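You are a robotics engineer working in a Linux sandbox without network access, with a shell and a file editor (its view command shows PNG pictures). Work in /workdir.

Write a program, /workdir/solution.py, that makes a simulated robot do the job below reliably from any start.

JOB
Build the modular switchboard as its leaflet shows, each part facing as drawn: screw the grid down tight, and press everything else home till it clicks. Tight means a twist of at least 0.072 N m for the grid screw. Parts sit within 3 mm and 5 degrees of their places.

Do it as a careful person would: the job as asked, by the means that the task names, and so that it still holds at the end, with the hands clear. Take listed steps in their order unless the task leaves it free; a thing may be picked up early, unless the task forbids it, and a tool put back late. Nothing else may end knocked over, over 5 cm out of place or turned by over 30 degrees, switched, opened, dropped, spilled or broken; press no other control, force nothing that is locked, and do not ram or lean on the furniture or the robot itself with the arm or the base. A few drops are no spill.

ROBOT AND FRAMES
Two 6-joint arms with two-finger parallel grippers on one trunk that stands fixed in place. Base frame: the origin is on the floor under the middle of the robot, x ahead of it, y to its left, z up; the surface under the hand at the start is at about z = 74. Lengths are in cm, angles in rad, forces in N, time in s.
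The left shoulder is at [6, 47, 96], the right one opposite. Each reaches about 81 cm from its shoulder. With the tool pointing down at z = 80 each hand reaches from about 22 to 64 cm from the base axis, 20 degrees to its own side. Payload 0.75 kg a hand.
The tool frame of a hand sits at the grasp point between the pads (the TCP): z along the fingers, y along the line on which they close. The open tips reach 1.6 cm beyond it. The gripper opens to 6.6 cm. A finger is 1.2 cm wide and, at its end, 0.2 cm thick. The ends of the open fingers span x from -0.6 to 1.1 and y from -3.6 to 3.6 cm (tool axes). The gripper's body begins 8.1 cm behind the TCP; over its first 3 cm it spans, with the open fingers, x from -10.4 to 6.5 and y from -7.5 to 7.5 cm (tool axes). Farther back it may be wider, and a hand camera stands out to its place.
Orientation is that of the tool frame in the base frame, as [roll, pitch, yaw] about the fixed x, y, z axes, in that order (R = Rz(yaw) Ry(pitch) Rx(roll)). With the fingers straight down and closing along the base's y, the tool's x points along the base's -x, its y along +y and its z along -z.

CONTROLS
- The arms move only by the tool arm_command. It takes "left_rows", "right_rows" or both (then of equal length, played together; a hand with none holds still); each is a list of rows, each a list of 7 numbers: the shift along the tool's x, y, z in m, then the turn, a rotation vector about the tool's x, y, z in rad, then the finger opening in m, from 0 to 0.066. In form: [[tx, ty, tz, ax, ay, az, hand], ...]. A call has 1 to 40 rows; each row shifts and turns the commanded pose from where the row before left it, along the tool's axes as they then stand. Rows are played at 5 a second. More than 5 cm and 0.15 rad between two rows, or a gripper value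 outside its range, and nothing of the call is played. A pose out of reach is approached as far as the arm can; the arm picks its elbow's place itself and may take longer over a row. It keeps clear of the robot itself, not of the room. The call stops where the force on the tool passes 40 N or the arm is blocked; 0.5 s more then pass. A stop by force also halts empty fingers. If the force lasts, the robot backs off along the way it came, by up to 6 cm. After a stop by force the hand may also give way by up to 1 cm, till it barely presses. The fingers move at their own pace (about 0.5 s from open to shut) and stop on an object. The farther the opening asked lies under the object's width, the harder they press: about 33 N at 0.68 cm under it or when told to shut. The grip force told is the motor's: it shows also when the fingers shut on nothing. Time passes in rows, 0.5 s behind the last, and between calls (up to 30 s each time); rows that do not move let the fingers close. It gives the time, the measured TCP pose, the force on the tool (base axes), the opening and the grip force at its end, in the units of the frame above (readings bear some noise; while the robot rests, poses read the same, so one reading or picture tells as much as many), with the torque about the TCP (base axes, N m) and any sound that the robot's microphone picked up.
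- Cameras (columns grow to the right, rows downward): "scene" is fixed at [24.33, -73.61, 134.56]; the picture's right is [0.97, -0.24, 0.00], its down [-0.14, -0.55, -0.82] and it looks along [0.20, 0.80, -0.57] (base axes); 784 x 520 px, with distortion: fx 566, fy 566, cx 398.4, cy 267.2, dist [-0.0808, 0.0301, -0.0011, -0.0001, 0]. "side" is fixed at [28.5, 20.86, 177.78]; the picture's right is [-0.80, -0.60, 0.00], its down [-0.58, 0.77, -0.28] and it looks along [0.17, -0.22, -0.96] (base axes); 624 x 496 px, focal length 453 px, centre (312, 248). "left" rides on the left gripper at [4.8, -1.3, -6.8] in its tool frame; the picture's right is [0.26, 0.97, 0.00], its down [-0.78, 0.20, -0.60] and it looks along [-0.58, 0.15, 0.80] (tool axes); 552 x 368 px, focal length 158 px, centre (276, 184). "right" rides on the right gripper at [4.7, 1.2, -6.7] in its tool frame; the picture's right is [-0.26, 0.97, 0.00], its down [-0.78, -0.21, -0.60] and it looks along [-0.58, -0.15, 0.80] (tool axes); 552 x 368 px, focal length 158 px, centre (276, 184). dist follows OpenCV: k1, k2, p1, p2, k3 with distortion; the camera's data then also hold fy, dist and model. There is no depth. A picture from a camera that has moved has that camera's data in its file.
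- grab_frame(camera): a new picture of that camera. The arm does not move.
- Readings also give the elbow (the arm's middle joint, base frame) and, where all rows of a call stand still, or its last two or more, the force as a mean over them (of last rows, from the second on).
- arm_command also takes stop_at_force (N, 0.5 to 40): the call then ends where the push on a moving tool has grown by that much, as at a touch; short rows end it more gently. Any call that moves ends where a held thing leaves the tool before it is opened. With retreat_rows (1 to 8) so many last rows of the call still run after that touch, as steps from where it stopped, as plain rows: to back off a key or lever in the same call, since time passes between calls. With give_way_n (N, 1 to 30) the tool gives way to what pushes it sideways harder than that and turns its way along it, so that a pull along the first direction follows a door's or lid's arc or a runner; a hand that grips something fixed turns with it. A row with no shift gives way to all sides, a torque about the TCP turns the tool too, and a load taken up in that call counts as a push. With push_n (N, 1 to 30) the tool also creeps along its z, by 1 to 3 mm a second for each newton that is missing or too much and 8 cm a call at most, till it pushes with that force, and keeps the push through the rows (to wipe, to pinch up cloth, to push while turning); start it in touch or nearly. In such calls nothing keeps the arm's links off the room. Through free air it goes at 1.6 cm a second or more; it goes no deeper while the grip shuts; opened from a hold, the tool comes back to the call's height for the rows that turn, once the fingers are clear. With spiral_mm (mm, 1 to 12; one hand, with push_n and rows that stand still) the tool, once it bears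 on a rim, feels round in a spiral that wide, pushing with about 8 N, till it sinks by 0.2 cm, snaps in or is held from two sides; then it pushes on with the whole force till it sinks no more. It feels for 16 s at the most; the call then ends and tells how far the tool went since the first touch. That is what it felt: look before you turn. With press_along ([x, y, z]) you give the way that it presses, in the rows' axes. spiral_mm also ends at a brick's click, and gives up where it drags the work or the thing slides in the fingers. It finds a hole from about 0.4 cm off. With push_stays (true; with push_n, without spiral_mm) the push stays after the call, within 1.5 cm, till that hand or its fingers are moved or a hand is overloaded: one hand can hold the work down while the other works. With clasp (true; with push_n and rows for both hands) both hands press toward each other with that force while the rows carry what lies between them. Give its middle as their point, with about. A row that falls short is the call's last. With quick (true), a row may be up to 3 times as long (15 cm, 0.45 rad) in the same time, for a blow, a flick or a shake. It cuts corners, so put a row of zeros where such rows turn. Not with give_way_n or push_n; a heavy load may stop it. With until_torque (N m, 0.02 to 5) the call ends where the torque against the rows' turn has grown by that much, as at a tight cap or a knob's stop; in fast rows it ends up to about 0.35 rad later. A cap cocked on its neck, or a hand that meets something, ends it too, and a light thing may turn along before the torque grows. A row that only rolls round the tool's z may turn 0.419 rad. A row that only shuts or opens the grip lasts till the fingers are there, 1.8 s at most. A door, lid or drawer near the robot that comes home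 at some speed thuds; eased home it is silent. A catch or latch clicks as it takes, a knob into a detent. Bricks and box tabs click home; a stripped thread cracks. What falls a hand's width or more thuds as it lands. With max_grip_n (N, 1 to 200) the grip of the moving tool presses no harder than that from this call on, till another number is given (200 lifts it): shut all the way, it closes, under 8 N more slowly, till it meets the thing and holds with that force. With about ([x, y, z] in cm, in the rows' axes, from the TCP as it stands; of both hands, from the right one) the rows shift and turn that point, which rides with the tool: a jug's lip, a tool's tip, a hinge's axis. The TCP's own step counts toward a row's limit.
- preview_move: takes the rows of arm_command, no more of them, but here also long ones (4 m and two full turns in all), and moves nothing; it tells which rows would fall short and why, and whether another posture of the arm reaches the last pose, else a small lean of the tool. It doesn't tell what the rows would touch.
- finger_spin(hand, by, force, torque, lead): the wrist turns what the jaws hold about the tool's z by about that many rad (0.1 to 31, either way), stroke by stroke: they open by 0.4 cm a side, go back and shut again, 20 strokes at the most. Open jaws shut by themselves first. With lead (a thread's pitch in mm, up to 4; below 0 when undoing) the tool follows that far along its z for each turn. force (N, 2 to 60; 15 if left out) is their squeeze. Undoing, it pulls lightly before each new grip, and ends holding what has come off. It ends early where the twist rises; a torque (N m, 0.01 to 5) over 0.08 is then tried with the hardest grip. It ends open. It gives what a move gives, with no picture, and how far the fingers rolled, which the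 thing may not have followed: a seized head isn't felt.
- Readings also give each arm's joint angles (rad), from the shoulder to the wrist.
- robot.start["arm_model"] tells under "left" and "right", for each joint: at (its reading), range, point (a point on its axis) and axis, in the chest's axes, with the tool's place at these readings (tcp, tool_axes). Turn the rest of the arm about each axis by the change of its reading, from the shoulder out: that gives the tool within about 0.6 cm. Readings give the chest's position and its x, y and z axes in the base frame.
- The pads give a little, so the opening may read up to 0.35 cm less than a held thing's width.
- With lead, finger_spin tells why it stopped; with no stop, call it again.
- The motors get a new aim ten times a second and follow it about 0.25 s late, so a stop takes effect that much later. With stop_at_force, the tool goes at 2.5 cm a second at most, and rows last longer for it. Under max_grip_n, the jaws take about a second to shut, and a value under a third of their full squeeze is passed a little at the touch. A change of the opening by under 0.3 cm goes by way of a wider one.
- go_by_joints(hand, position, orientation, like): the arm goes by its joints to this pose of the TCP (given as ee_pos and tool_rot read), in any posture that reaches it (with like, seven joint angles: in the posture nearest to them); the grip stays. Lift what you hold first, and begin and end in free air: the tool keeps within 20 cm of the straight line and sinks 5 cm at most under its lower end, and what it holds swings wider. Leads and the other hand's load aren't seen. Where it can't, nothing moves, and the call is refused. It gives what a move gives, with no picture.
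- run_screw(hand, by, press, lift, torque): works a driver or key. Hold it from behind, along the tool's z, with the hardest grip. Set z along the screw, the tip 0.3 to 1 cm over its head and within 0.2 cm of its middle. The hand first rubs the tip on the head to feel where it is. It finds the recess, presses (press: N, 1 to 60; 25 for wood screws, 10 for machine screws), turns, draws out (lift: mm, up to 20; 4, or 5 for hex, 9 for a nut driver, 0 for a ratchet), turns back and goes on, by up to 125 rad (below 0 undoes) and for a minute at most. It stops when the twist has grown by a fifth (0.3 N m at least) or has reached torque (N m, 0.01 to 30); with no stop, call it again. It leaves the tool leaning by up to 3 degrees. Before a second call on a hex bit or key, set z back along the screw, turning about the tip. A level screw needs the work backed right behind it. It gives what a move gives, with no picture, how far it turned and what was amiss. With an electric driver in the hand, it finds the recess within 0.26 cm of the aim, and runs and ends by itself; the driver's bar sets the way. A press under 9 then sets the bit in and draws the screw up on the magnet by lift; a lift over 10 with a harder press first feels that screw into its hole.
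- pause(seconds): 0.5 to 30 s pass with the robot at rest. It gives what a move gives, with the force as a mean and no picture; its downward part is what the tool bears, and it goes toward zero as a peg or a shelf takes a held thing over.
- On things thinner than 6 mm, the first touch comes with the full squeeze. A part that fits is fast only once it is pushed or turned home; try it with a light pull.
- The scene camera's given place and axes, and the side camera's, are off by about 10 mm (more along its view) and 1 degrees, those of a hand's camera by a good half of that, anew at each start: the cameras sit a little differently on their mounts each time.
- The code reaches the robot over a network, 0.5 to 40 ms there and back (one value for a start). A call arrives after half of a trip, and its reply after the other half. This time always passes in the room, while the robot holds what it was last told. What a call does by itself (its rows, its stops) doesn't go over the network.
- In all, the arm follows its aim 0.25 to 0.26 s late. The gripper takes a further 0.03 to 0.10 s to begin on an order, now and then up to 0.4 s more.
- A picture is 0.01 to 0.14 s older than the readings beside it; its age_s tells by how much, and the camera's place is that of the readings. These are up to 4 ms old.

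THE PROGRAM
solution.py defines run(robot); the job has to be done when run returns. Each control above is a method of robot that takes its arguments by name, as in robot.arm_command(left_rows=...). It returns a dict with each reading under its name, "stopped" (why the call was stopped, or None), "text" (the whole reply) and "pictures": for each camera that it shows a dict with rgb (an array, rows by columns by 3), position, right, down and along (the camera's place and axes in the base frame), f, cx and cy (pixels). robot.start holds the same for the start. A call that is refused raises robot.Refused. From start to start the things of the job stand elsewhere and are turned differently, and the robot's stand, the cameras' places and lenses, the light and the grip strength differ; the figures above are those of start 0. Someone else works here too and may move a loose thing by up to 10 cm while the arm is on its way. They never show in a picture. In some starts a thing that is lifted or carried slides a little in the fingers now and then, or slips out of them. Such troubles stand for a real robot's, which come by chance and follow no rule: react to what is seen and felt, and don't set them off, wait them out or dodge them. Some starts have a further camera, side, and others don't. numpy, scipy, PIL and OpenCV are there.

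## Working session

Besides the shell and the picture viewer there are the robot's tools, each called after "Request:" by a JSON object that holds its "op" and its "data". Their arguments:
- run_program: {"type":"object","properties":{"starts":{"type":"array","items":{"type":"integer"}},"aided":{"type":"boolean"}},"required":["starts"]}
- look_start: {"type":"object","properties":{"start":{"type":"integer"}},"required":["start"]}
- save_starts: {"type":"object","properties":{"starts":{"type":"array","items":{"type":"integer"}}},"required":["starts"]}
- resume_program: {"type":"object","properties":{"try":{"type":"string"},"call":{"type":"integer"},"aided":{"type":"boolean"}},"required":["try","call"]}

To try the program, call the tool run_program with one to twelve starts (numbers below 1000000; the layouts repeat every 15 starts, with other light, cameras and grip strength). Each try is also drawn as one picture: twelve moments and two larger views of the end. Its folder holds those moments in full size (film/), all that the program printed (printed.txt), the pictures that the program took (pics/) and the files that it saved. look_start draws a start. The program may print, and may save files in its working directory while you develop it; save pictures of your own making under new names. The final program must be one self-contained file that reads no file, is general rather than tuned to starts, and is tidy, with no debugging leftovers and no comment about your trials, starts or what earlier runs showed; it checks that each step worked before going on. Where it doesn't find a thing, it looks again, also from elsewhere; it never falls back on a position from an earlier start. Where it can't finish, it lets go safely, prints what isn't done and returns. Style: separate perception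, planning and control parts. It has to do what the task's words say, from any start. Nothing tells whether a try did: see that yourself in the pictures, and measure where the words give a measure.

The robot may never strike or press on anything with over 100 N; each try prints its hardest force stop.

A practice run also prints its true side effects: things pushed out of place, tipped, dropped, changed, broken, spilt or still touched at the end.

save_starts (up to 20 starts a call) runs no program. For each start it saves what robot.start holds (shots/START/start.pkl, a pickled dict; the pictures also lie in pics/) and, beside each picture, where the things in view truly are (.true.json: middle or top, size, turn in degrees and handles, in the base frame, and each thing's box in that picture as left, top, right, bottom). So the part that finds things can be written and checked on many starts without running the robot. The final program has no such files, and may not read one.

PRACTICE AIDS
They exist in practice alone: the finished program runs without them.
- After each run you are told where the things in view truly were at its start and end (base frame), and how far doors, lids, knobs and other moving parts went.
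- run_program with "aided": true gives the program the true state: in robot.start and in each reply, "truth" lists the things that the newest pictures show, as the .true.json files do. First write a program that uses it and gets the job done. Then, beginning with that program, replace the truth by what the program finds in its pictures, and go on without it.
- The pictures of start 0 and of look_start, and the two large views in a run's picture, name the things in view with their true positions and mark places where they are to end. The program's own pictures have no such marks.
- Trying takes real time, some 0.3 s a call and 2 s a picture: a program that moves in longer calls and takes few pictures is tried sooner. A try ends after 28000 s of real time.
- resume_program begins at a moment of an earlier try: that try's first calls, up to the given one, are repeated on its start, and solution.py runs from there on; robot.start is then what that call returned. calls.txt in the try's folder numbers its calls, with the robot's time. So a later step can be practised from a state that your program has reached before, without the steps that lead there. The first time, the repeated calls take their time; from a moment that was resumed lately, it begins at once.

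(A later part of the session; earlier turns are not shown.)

View /workdir/v/a.png

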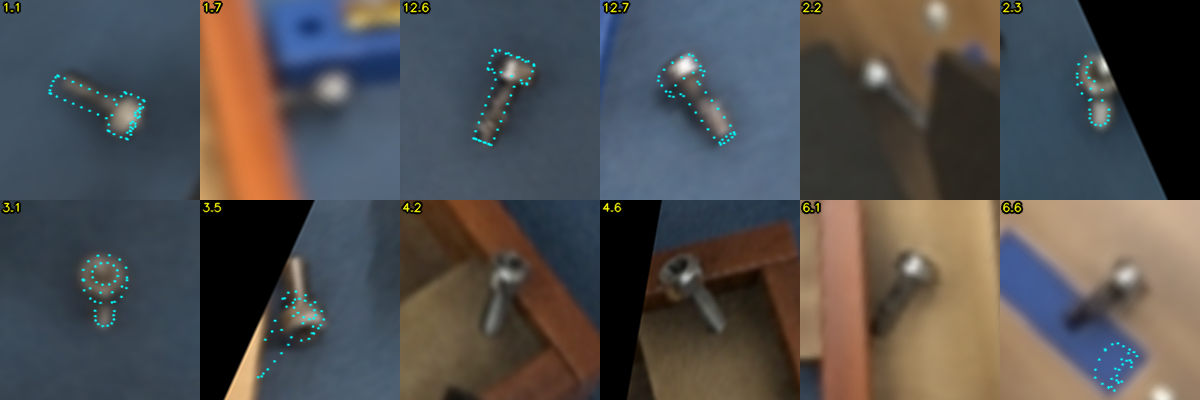

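```bash
cd /workdir && wc -l src/*.py && cat src/f_job.py | head -520
```

```text
   155 src/a_geometry.py
   402 src/b_models.py
   765 src/c_perception.py
   438 src/d_planning.py
   163 src/e_control.py
   992 src/f_job.py
  2915 total
TIGHT = 2 * 0.072  # in N m: twice the twist that the job asks for, as the arm's own friction blurs the reading
THREAD = 43  # how far a screw may have to turn till its head bears on the grid
SLACK = 0.9  # how far a screw is turned back so that the grid can still be shifted under it
PECKS = [(0, 0, 0), *ring(0.11, 0, range(0, 360, 60)), *ring(0.22, 0, range(0, 360, 40))]  # where to feel for a hole
EMPTY = 0.15  # fingers that shut farther than this hold nothing
SCREW_OPENING = 1.4  # any wider, and a finger would meet the box's wall


class Workplace:
    """Knows the things on the bench, and moves the hand cameras to find them."""

    LOW_AREAS = [((MAT_X[0], MAT_Y[0]), (MAT_X[1], MAT_Y[1]), 0), ((TABLE_FRONT, -42), (MAT_X[0], 42), TABLE_Z),
                 ((15, -33), (16.5, -28), HOLDER_FLOOR)]
    RACK_AREAS = [((MAT_X[0], 14), (MAT_X[1], MAT_Y[1]), RACK_TOP)]

    def __init__(self, robot):
        self.sounds = collections.Counter()
        self.dice = np.random.default_rng(0)  # makes a second try differ from the first
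        self.arms = [Arm(robot, side, self.sounds) for side in ("left", "right")]
        self.arm = None  # the one that is over the bench
        self.box, self.bench, self.fittings = Thing(BOX), Thing(BENCH), Thing(FITTINGS)
        self.seats = leaflet()
        self.loose, self.built = [], []
        self.bearing = shift()  # the work frame as the arm had to take it when it last had a free view of the box
        self.keep_out = []  # the room that the other arm takes up while both are over the bench
        self.driver_home = None
        self.lost = []  # kinds of parts that are gone, each with the point where it was last known to be

    def missing(self):
        kinds = [seat.kind for seat in self.seats if seat.part is None] + [DRIVER]
        for part in self.loose:
            kinds.remove(part.kind)
        return kinds

    def parts(self, without=None):
        return [part for part in (*self.loose, *self.built) if part is not without]

    def things(self, without=None):
        stand = Thing(STAND, (self.arm or self.arms[0]).calibration.base)
        return [self.box, self.bench, self.fittings, Thing(ROOM), stand, *self.keep_out, *self.parts(without)]

    def scenery(self, without=None):
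        """The things that show in a picture of the bench."""
        return [self.box, self.bench, self.fittings, *self.parts(without)]

    def travel(self, goal, avoid=()):
        self.arm.travel(goal, [*self.things(), Thing(CLUTTER), *avoid])

    def use(self, arm):
        """Makes this arm the working one; the other goes out of its way."""
        if self.arm not in (None, arm):
            self.travel(self.arm.rest)
        self.arm = arm
        return arm

    def look(self, learn=False):
        """A picture whose camera is placed by the box and the bench, as far as it shows them."""
        picture, calibration = self.arm.picture(), self.arm.calibration
        fit = hunt_camera(picture, calibration.doubt(picture.joints), [self.box, self.bench], self.parts())
        say('look', self.arm.side, fit.score, fit.found, fit.sought, dd(difference(fit.pose, picture.camera)))  #dbg
        if fit.found > 40 and fit.share > 0.6:
            picture.camera = fit.pose
            if learn and fit.share > 0.75:
                calibration.learn_view(picture.joints, fit.pose, fit.information)
        return picture

    def calibrate(self, arm):
        """Learns how the camera sits on the hand, where the box stands, and how the joints' readings err."""
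        calibration = self.use(arm).calibration = Calibration(arm.linkage, arm.calibration.given_mount)
        outward = np.sign(arm.linkage.shoulder[1])
        for y, pitch in ((38, 0.9), (30, 1.0), (44, 0.8)):
            arm.go(calibration.base @ shift(35, outward * y, 112) @ turn(-pitch * Y) @ FINGERS_DOWN)
            pictures = []
            for opening in (0.8, 3.5, WIDEST):
                arm.grip(opening, 4)
                pictures.append(arm.picture())
            fit = find_mount(pictures)
            say('mount', fit.found, fit.sought, dd(difference(fit.pose, calibration.given_mount)))  #dbg
            if fit.share > 0.8:
                break
        else:
            raise Failure("the camera does not show its fingers")
        calibration.learn_mount(fit.pose, fit.information)
        for x, y in [(38, 6), (35, -4), (40, 16), (33, 6)] + self.dice.uniform(-1.5, 1.5, (4, 2)):
            arm.go(within_reach(arm, calibration.base @ shift(x, y, 99) @ turn(-outward * 0.3 * X) @ FINGERS_DOWN))
            picture = arm.picture()
            fit = find_box(picture)
            say('box', fit.found, fit.sought)  #dbg
            if fit.found > 120 and fit.share > 0.8:
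                break
        else:
            raise Failure("the wall box is not to be seen")
        calibration.learn_view(picture.joints, fit.pose, fit.information)
        pictures = [picture]
        for x, y, distance, step in ((0, 0, 24, 0.7), (0, 0, 22, 0.9), (0, 0, 20, 1.2), (0, 0, 18, 1.5), (0, 0, 17, 2),
                                     (-4, 10, 20, 2), (0, 0, 16, 2), (-5, 18, 20, 2), (0, 0, 16, 2), (0, 0, 16, 2)):
            tools = viewpoints(arm, [x, outward * y, BOX_TOP], distance, [*self.things(), Thing(CLUTTER)])[::3]
            joints = calibration.joints(tools)
            near = length(joints - arm.q) < step
            if near.any():
                self.travel(tools[near][np.argmax([np.linalg.det(calibration.doubt(q)) for q in joints[near]])])
                pictures.append(self.look(learn=True))
        if calibration.revise(pictures, [self.box, self.bench]) < 0.83:
            raise Failure("the views of the wall box do not agree")
        return pictures[4:]

    def view(self, target, distance, learn=False, sides=(), across=None, avoid=()):
        """Takes a picture of the target, if either arm can: from above, or slanted by one of the given sides.

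        Where a line across is given, the picture's long side follows it.
        """
        for arm in sorted(self.arms, key=lambda arm: arm is not self.arm):
            tools = viewpoints(arm, target, distance, [*self.things(), Thing(CLUTTER), *avoid])
            if len(tools):
                cameras = tools @ arm.calibration.mount
                slants = unit(cameras[:, :3, 3] - target) * [1, 1, 0]
                askew = 2 * np.min([length(slants - side) for side in sides], 0) if sides else length(tools[:, :2, 2])
                if across is not None:
                    askew += 2 * length(np.cross(cameras[:, :3, 0], across))
                self.use(arm)
                self.travel(tools[np.argmin(length(arm.calibration.joints(tools) - arm.q) + 4 * askew)], avoid)
                return [self.look(learn)]
        return []

    def survey(self):
        """Calibrates both arms and finds the parts."""
        for arm in self.arms:
            arm.go(shift(z=4) @ arm.tool)
            arm.go(arm.rest)
        pictures = []
        for arm, ys in zip(self.arms, ((8, 21, 33), (-3, -15, -25, -35))):
            pictures += self.calibrate(arm)
            for row, y in enumerate(ys):
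                for x in ((-10, 2, 14) if y < -10 else (-8, 12))[::(-1) ** row]:
                    pictures += self.view([x, y, 2], 19, learn=True)
        mark, driver = recognise(pictures, Part(DRIVER, DRIVER_RESTING), [self.box])
        if mark > LIKELY + 0.1 and DRIVER in self.missing():
            self.adopt(driver)
        self.discover(pictures)
        for x, y in ((13, -10), (12, -34), (2, -19), (-9, -13), (-9, -31), (3, -37), (14, -21), (-12, -2), (11, 27), (-4, 27)):
            if any(kind.plate == (y > 0) for kind in self.missing()):
                pictures += self.view([x, y, 2], 22 if y > 0 else 15)
                self.discover(pictures, np.array([x, y]))

    def spot(self, pictures, kinds, around, tipped=False):
        """The parts of these kinds that the pictures show on level ground, anywhere or within 14 cm of a point."""
        found = []
        for big in (True, False):
            areas = self.LOW_AREAS[:1] + self.RACK_AREAS if big else self.LOW_AREAS
            if tipped:
                areas = areas + [(p.pose[:2, 3] - 12, p.pose[:2, 3] + 12, apply(p.pose, p.shape.high)[2])
                                 for p in self.parts() if p.kind.plate]
            if around is not None:
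                areas = [(np.maximum(low, around[:2] - 14), np.minimum(high, around[:2] + 14), z) for low, high, z in areas]
            areas = [area for area in areas if np.less(area[0], area[1]).all()]
            found += find_parts(pictures, [kind for kind in kinds if (kind.shape.radius > 8) == big], areas,
                                self.scenery() + found, tipped)
        return found

    def adopt(self, part):
        say('found', part.kind.name, pp(part.pose), getattr(part, 'mark', ''), part.evidence)  #dbg
        self.loose.append(part)
        if part.kind is DRIVER and self.driver_home is None:
            self.driver_home = part.pose

    def discover(self, pictures, around=None):
        """Adds the missing parts that stand plainly on the bench."""
        for part in self.spot(pictures, self.missing(), around):
            self.adopt(part)

    def look_round(self, thing):
        """Close pictures from three sides of a thing, and its middle."""
        middle, size = apply(thing.pose, (thing.shape.low + thing.shape.high) / 2), length(thing.shape.high - thing.shape.low)
        sides = ring(0.55, 0, self.dice.uniform(0, 120) + np.array([0, 120, 240]))
        return sum((self.view(middle, 12.5 + 0.4 * size, sides=[side], avoid=[thing]) for side in sides), []), middle

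    def identify(self, lead):
        """Looks closely where a part seems to be. Gives it as it lies there, or None."""
        pictures, middle = self.look_round(lead)
        marked = [recognise(pictures, lead, self.scenery(lead)), find_fallen(pictures, lead.kind, middle, 2.5, self.scenery(lead))]
        mark, part = max(marked, key=lambda entry: entry[0] + 0.05 * (entry is marked[0]))
        say('identify', lead.kind.name, pp(lead.pose), [(round(m, 2), p and pp(p.pose)) for m, p in marked])  #dbg
        keep('id', lead, pictures, self)  #dbg
        return part if mark > SURE - 0.05 else None

    def search(self, kind, near, views=None):
        """Looks over the bench, first near the given point, for a missing part of this kind. Tells if it is found."""
        pictures, mirages, big = [], [np.full(3, np.inf)], kind.shape.radius > 8
        heap = Thing(CLUTTER, shift(z=6)) if big else Thing(Shape(solids=block(BOX_X, BOX_Y, 0, BOX_TOP + 2.5)))
        for (target, distance), side in zip(search_pattern(near)[:views], itertools.cycle(ring(0.5, 0, (0, 120, 240)))):
            if kind not in self.missing():
                break
            self.arm.opening = WIDEST
            for picture in self.view(target, distance + 9 * big, sides=[side], avoid=[heap]):
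                self.review(picture)
                pictures.append(picture)
            if len(pictures) > 2:
                nearest = sorted(pictures, key=lambda picture: length(picture.eye - target))[:5]
                leads = self.spot(nearest, [kind], target) + self.spot(nearest, [kind] * 3 * (kind is SCREW), target, True)
                for lead in filter(None, [*leads, find_fallen(nearest, kind, target, 10, self.scenery())[1]]):
                    if length(mirages[-12:] - lead.pose[:3, 3]).min() > 0.7:
                        mirages.append(lead.pose[:3, 3])
                        if part := self.identify(lead):
                            self.adopt(part)
                            return True
        return False

    def lose(self, part):
        say('lost', part.kind.name, pp(part.pose))  #dbg
        self.loose.remove(part)
        self.lost.append((part.kind, part.pose[:3, 3]))

    def find_lost(self):
        for _ in range(4):
            if self.lost:
                self.search(*self.lost.pop(0), views=8)
        self.lost.clear()

    def supply(self, kind):
        """The loose parts of this kind; they are searched for if none is known."""
        self.find_lost()
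        if not any(part.kind is kind for part in self.loose) and not self.search(kind, self.arm.tool[:3, 3]):
            raise Failure(f"the {kind.name} is nowhere to be seen")
        return [part for part in self.loose if part.kind is kind]

    def review(self, picture):
        """Forgets the loose parts that the picture would show plainly if they were still in their places."""
        for part in list(self.loose):
            tops = apply(part.pose, part.shape.corners())
            tops, others = tops[np.argsort(tops[:, 2])[4:]], [self.box, self.fittings, *self.parts(part)]
            plain = picture.shows(tops) & (length(tops - picture.eye) < 20) & ~picture.blocked(tops, others)
            if plain.all() and part.kind is not SCREW and recognise([picture], part, others)[0] < LIKELY:
                self.lose(part)

    def confirm(self, part, picture):
        """Updates a loose part from a close picture."""
        snap('confirm', self, part)  #dbg
        mark, seen = recognise([picture], part, [self.box, *self.parts(part)])
        say('confirm', part.kind.name, mark, *([dd(difference(seen.pose, part.pose)), seen.evidence] if seen else []))  #dbg
        if mark < LIKELY - 0.14 * (part.kind is SCREW):  # glare may blot out half of a screw's head
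            self.lose(part)
            raise Failure(f"the {part.kind.name} is not where it was")
        if part.kind in FACING_SIGNS:
            seen.evidence += part.evidence * np.sign(seen.pose[:3, 0] @ part.pose[:3, 0])
            seen.pose = seen.pose @ turn(np.pi * (seen.evidence < 0) * Z)
        part.pose, part.evidence = seen.pose, abs(seen.evidence)

    def inspect(self, part):
        """Looks at a rocker switch from its sides, which tells best which way it faces."""
        part.inspected, side = True, 0.75 * part.pose[:3, 1]
        for distance in (14, 12.5, 16):
            for picture in self.view(apply(part.pose, CAP_TOP * Z), distance, sides=(side, -side)):
                self.confirm(part, picture)
            if part.evidence > 8:
                return

    @property
    def grid(self):
        return next((part for part in self.built if part.kind is GRID), None)

    @property
    def grid_play(self):
        """How the grid is shifted and turned in the box."""
        return shift(*self.grid.pose[:2, 3]) @ turn(yaw_of(self.grid.pose) * Z) if self.grid else shift()

    def landmarks(self, without):
        parts = [part for part in self.built if part is not without]
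        modules = [part for part in parts if part.kind in MODULES]
        if len(modules) == len(MODULES):
            parts = [part for part in parts if part not in modules] + [Thing(FULL_ROWS, self.grid_play)]
        return [self.box, *parts]

    def sight_box(self, without=None):
        """A picture placed by the box and what is built into it, and the work frame as the arm has to take it."""
        picture, load = self.arm.picture(), self.arm.load
        expected, others = picture.camera, [part for part in self.parts() if part is without or part in self.loose]
        snap('box', self, without)  #dbg
        if load and load.kind is not SCREW:  # a screw cannot be told from the hole behind it
            self.check_hold(picture)
        about_box = lever(picture.eye - BOX_TOP * Z)
        doubt = self.arm.calibration.doubt(picture.joints) + about_box @ spread(0.15, 0.15, 0, 0, 0, 0.01) @ about_box.T
        veiled = load and load.kind.plate
        if veiled:
            picture.camera = inverse(self.bearing) @ expected
            doubt = about_box @ spread(0.12, 0.12, 0.04, 0.001, 0.001, 0.001) @ about_box.T
        fit = place_camera(picture, doubt, self.landmarks(without), others, load)
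        self.fit = fit  #dbg
        picture.camera = fit.pose if fit.share > 0.5 else expected
        frame = expected @ inverse(picture.camera)
        self.bearing = self.bearing if veiled else frame
        return picture, frame

    def grid_offset(self, pictures):
        """How these pictures show the grid to be shifted and turned against the box's rim."""
        slots, screws = Thing(Shape(SLOT_EDGES), shift(z=LEDGE_TOP)), self.parts(self.grid)
        for picture in pictures:
            picture.camera = inverse(self.grid_play) @ picture.camera
            about_box = lever(picture.eye - BOX_TOP * Z)
            doubt = about_box @ spread(0.1, 0.1, 0.1, 0.01, 0.01, 0.01) @ about_box.T
            picture.camera = locate_camera([(picture, [slots])], doubt, (4, 3, 2, 2), screws).pose
        rim = locate(pictures, Thing(RIM), spread(0.1, 0.1, 0.02, 1e-4, 1e-4, 0.01), (4, 3, 2, 2), screws)
        say('grid', dd(difference(inverse(rim.pose), shift())), rim.found, rim.sought, np.diag(rim.information)[:2] ** -0.5)  #dbg
        return difference(inverse(rim.pose), shift()) * [1, 1, 0, 0, 0, 1]

    def sight_grid(self):
        """Finds how the grid lies in the box from two pictures, one across it and one along it. Gives its offset."""
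        pictures = [picture for line in (X, Y) for picture in self.view(BOX_TOP * Z, 13, across=line)]
        if not pictures:
            raise Failure("no camera gets over the box")
        offset = self.grid_offset(pictures)
        self.grid.pose = nudged(shift(z=LEDGE_TOP), offset)
        return offset

    def check_hold(self, picture):
        """Updates how the working hand holds its load."""
        load = self.arm.load
        snap('hold', self)  #dbg
        fit, hold = locate_held(picture, load.shape, self.arm.holds)
        self.hold = fit, difference(fit.pose, load.pose)  #dbg
        if self.arm.width < EMPTY or fit.share < 0.45:
            say('hold', self.arm.width, fit.found, fit.sought)  #dbg
            raise Failure(f"the {load.kind.name} does not sit in the fingers")
        load.pose, self.arm.holds = fit.pose, [hold]


class Builder(Workplace):
    """Takes the parts, puts them into their seats and makes them fast."""

    def place_of(self, seat):
        """The seat's pose; all that the grid bears follows its play."""
        return seat.pose if seat.kind in (GRID, SCREW) else self.grid_play @ seat.pose

    def sight_seat(self, seat):
        """The seat's pose as the working arm has to take it. A screw has to pass the grid's hole first."""
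        picture, frame = self.sight_box(seat.part)
        if seat.kind is not SCREW:
            return frame @ self.place_of(seat)
        self.grid.pose = locate([picture], self.grid, spread(0.1, 0.1, *[1e-3] * 3, 0.01), (3, 2), [self.box]).pose
        return frame @ self.grid_play @ seat.pose

    def lift(self, height):
        self.arm.go(within_reach(self.arm, shift(z=height) @ self.arm.tool), 0.25)

    def back_off(self):
        self.arm.go(within_reach(self.arm, backed_off(self.arm.tool, 2.5)), 0.25)

    def take(self, part, carry):
        """Comes down over the part, looking at it on the way, and closes the fingers on it."""
        arm, planned, goal = self.use(carry.arm), part.pose, part.pose @ carry.take
        arm.opening = min(carry.opening + FINGER_GAP, WIDEST)
        self.travel(within_reach(arm, backed_off(goal, max(2.4, 5 - apply(goal, PAD)[2]))))
        arm.opening = carry.opening
        for rise in (1.6, 0):
            picture = arm.picture()
            self.confirm(part, picture)
            self.review(picture)
            if part.kind.symmetry == ROUND:
                part.pose = part.pose @ turn(yaw_of(inverse(part.pose) @ planned) * Z)
            change = difference(part.pose, planned)
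            if self.lost or length(change[:3]) > 1 or length(change[3:]) > 0.3:
                raise Failure(f"the {part.kind.name} or a part beside it lies otherwise than it seemed")
            goal = within_reach(arm, backed_off(part.pose @ carry.take, rise)) if rise else part.pose @ carry.take
            arm.go(goal, 0.2)
            arm.settle(goal)
        say('at', dd(difference(arm.tool, goal)), arm.force)  #dbg
        if length(difference(arm.tool, goal)[:3]) > 0.4:
            self.lose(part)
            raise Failure(f"something keeps the hand from the {part.kind.name}")
        arm.grip(0, 5, max_grip_n=200)
        if not 0.88 * carry.width - 0.35 < arm.width < max(carry.opening - FINGER_GAP, carry.width) + 0.25:
            say('width', arm.width)  #dbg
            arm.grip(carry.opening)
            self.back_off()
            raise Failure(f"the fingers missed the {part.kind.name}")
        self.loose.remove(part)
        slip = apply(inverse(arm.tool) @ goal, PAD) - PAD
        arm.load, arm.purchase, part.pose = part, carry.held, shift(slip[0], 0, slip[2]) @ carry.held
        self.lift(1.6)
        unturned = difference(inverse(carry.take), carry.held)
        arm.holds = [nudged(part.pose, share * unturned) for share in np.linspace(0, 1, int(length(unturned[3:]) / 0.12) + 1)]
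        self.check_hold(arm.picture())
        say('held', self.hold[0].found, self.hold[0].sought, dd(self.hold[1]), 'w', arm.width)  #dbg

    def let_go(self, pose):
        """Opens the fingers round the load, which then has this pose, and draws them off upwards."""
        arm, part = self.arm, self.arm.load
        for gap in (1.1, 0.8, 0.6, 0.45):
            if clearance(hand_points(arm.width + gap, arm.calibration.mount), shift(z=0.3) @ arm.tool, self.things()) > 0.05:
                break
        arm.grip(arm.width + gap, 4)
        arm.load, part.pose = None, pose
        self.back_off()
        return part

    def set_down(self, place):
        """Stands the load on the mat."""
        arm = self.arm
        self.travel(within_reach(arm, shift(z=1) @ place @ inverse(arm.load.pose)))
        self.check_hold(arm.picture())
        for rise in (0.3, -0.1):
            arm.go(shift(z=rise) @ place @ inverse(arm.load.pose), 0.1)
            arm.settle(shift(z=rise) @ place @ inverse(arm.load.pose), learn=rise > 0)
        say('set down', dd(difference(arm.tool @ arm.load.pose, place)), arm.force)  #dbg
        self.loose.append(self.let_go(place))

    def align(self, seat, twist, rise, tolerance, tries):
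        """Brings the load over its seat by sight. Gives the seat's pose as the arm has to take it."""
        arm, radius = self.arm, length(seat.kind.shape.high[:2])
        for left in reversed(range(tries)):
            target = self.sight_seat(seat) @ twist
            if seat.kind.symmetry == ROUND:
                arm.load.pose = arm.load.pose @ turn(yaw_of(inverse(arm.tool @ arm.load.pose) @ target) * Z)
            tool = shift(z=rise) @ target @ inverse(arm.load.pose)
            if np.isinf(strain(arm, tool)):
                tool = within_reach(arm, tool, arm.load.pose[:3, 3])
            goal = tool @ arm.load.pose
            room = clearance(hand_points(arm.width, arm.calibration.mount), shift(z=seat.release - rise) @ tool, self.things())
            leans = np.isinf(strain(arm, tool, 0.4)) or tilt_of(goal) * radius > 0.3 + rise - seat.entry
            if leans or room < -0.6 or arm.slide > (0.3 if seat.kind is SCREW else 0.4):
                say('turned', room, arm.slide, pp(tool @ FINGERS_DOWN), pp(goal))  #dbg
                raise Failure(f"the {seat.kind.name} has shifted in the fingers")

            def miss():
                step = difference(arm.tool @ arm.load.pose, goal)
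                return max(abs(step[:2]).max() + 0.7 * radius * abs(step[5]), abs(step[2]) / 4, length(step[3:5]) * min(radius, 2))

            say('align', rise, miss(), dd(difference(arm.tool @ arm.load.pose, goal)), 'box', self.fit.found, self.fit.sought, pp(target), 'hold', self.hold[0].found, self.hold[0].sought, dd(self.hold[1]), arm.slide)  #dbg
            if miss() < tolerance:
                break
            for _ in range(4):
                arm.settle(tool)
                if miss() < 0.8 * tolerance:
                    break
        return target

    def lower(self, target, rise, pace):
        """Lowers the load to this height over the target. Gives the height that it has got to."""
        arm = self.arm
        arm.go(shift(z=rise) @ target @ inverse(arm.load.pose), pace)
        say('lower', rise, dd(difference(arm.tool @ arm.load.pose, target)), arm.force)  #dbg
        return self.height_over(target)

    def height_over(self, target):
        return (self.arm.tool @ self.arm.load.pose)[2, 3] - target[2, 3]

    def enter(self, seat, twist):
        """Gets the load past the rim of its seat, by feel where it comes down on it. Gives the seat's pose."""
        arm = self.arm
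        inside = seat.entry - min(0.35, 0.4 * (seat.entry - seat.release))
        for attempt in range(4):
            target = self.align(seat, twist, seat.entry + 0.42, 0.05, 3)
            if self.lower(target, max(seat.entry - 0.7, seat.release - 0.05), 0.06) > inside and attempt:
                if seat.kind is COVER:
                    return target  # there is no room for the fingers, so it is left to be shuffled in
                arm.push(4, 3, spiral_mm=3)
                say('spiral', dd(difference(arm.tool @ arm.load.pose, target)), arm.force)  #dbg
                target = shift(*difference(arm.tool @ arm.load.pose, target)[:2]) @ target
            if self.height_over(target) < inside:
                return target
            self.lift(0.5)
        raise Failure(f"the {seat.kind.name} does not go into its seat")

    def peck(self, target, rim, hover, spots):
        """Tries a screw's tip at spots round the target. Tells whether it has sunk into a hole with a rim this high."""
        arm = self.arm
        for i, spot in enumerate(spots):
            above = shift(*spot + hover * Z) @ target @ inverse(arm.load.pose)
            if i:
                arm.go(above, 0.1)
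                for _ in range(2):
                    arm.settle(above, learn=False)
            height = self.lower(shift(*spot) @ target, rim - 0.55, 0.06)
            if height < rim - 0.24:
                return True
            rim = min(rim, height + 0.04)  # each peck may push the screw up between the fingers
        return False

    def gauge(self, target, level):
        """Touches the grid beside its hole with the screw, which tells how far from the camera the tip is."""
        arm, beside = self.arm, shift(0.7) @ target
        arm.settle(shift(z=level + 0.42) @ beside @ inverse(arm.load.pose))
        excess = self.lower(beside, level - 0.5, 0.06) - level
        self.lift(0.5)
        ray = arm.load.pose[:3, 3] - arm.calibration.mount[:3, 3]
        arm.load.pose = shift(*-excess * ray / (arm.tool[2, :3] @ ray)) @ arm.load.pose

    def plant(self, seat, goal):
        """Feels a screw through the grid's hole and into the mouth of the box's thread."""
        arm, ledge = self.arm, LEDGE_TOP - SCREW_FOOT
        for attempt, count in enumerate((1, 7, 16, 16)):
            self.travel(within_reach(arm, shift(z=seat.entry + 2.5) @ goal @ inverse(arm.purchase)))
            self.check_hold(arm.picture())
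            target = self.align(seat, shift(), seat.entry + 1.0, 0.15, 2)
            if attempt:
                self.gauge(target, seat.entry)
            target = self.align(seat, shift(), seat.entry + 0.42, 0.05, 3)
            if self.peck(target, seat.entry, seat.entry + 0.35, PECKS[:count]):
                if self.peck(inverse(self.grid_play) @ target, ledge, ledge + 0.2, PECKS[:min(count, 7)]) or attempt > 1:
                    return
            self.lift(1.2)
        raise Failure("the screw does not go into its hole")

    def insert(self, seat, twist):
        """Sets the load into its seat, and presses it home if it can."""
        arm, clicks = self.arm, self.sounds["snap"]
        clear = seat.entry + (2.0 if seat.kind in MODULES else 1.0)
        self.travel(within_reach(arm, shift(z=clear) @ self.place_of(seat) @ twist @ inverse(arm.load.pose)))
        self.align(seat, twist, clear, 0.15, 3)
        target = self.enter(seat, twist)
        if seat.kind in MODULES:
            target = shift(y=-0.08) @ target  # keeps its cap off the neighbour's
        if seat.kind is not COVER:
            self.lower(target, seat.release - 0.05, 0.1)
            for factor in (0.5, 1) if seat.kind is KNOB else (1, 1.8):
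                if seat.force and self.sounds["snap"] == clicks and (factor <= 1 or self.height_over(target) > 0.45):
                    arm.push(factor * seat.force, 6)
                    say('push', dd(difference(arm.tool @ arm.load.pose, target)), arm.force)  #dbg

    def bring(self, seat):
        """Fetches a part for the seat; it changes hands or grasps on the mat where one grasp cannot do it."""
```

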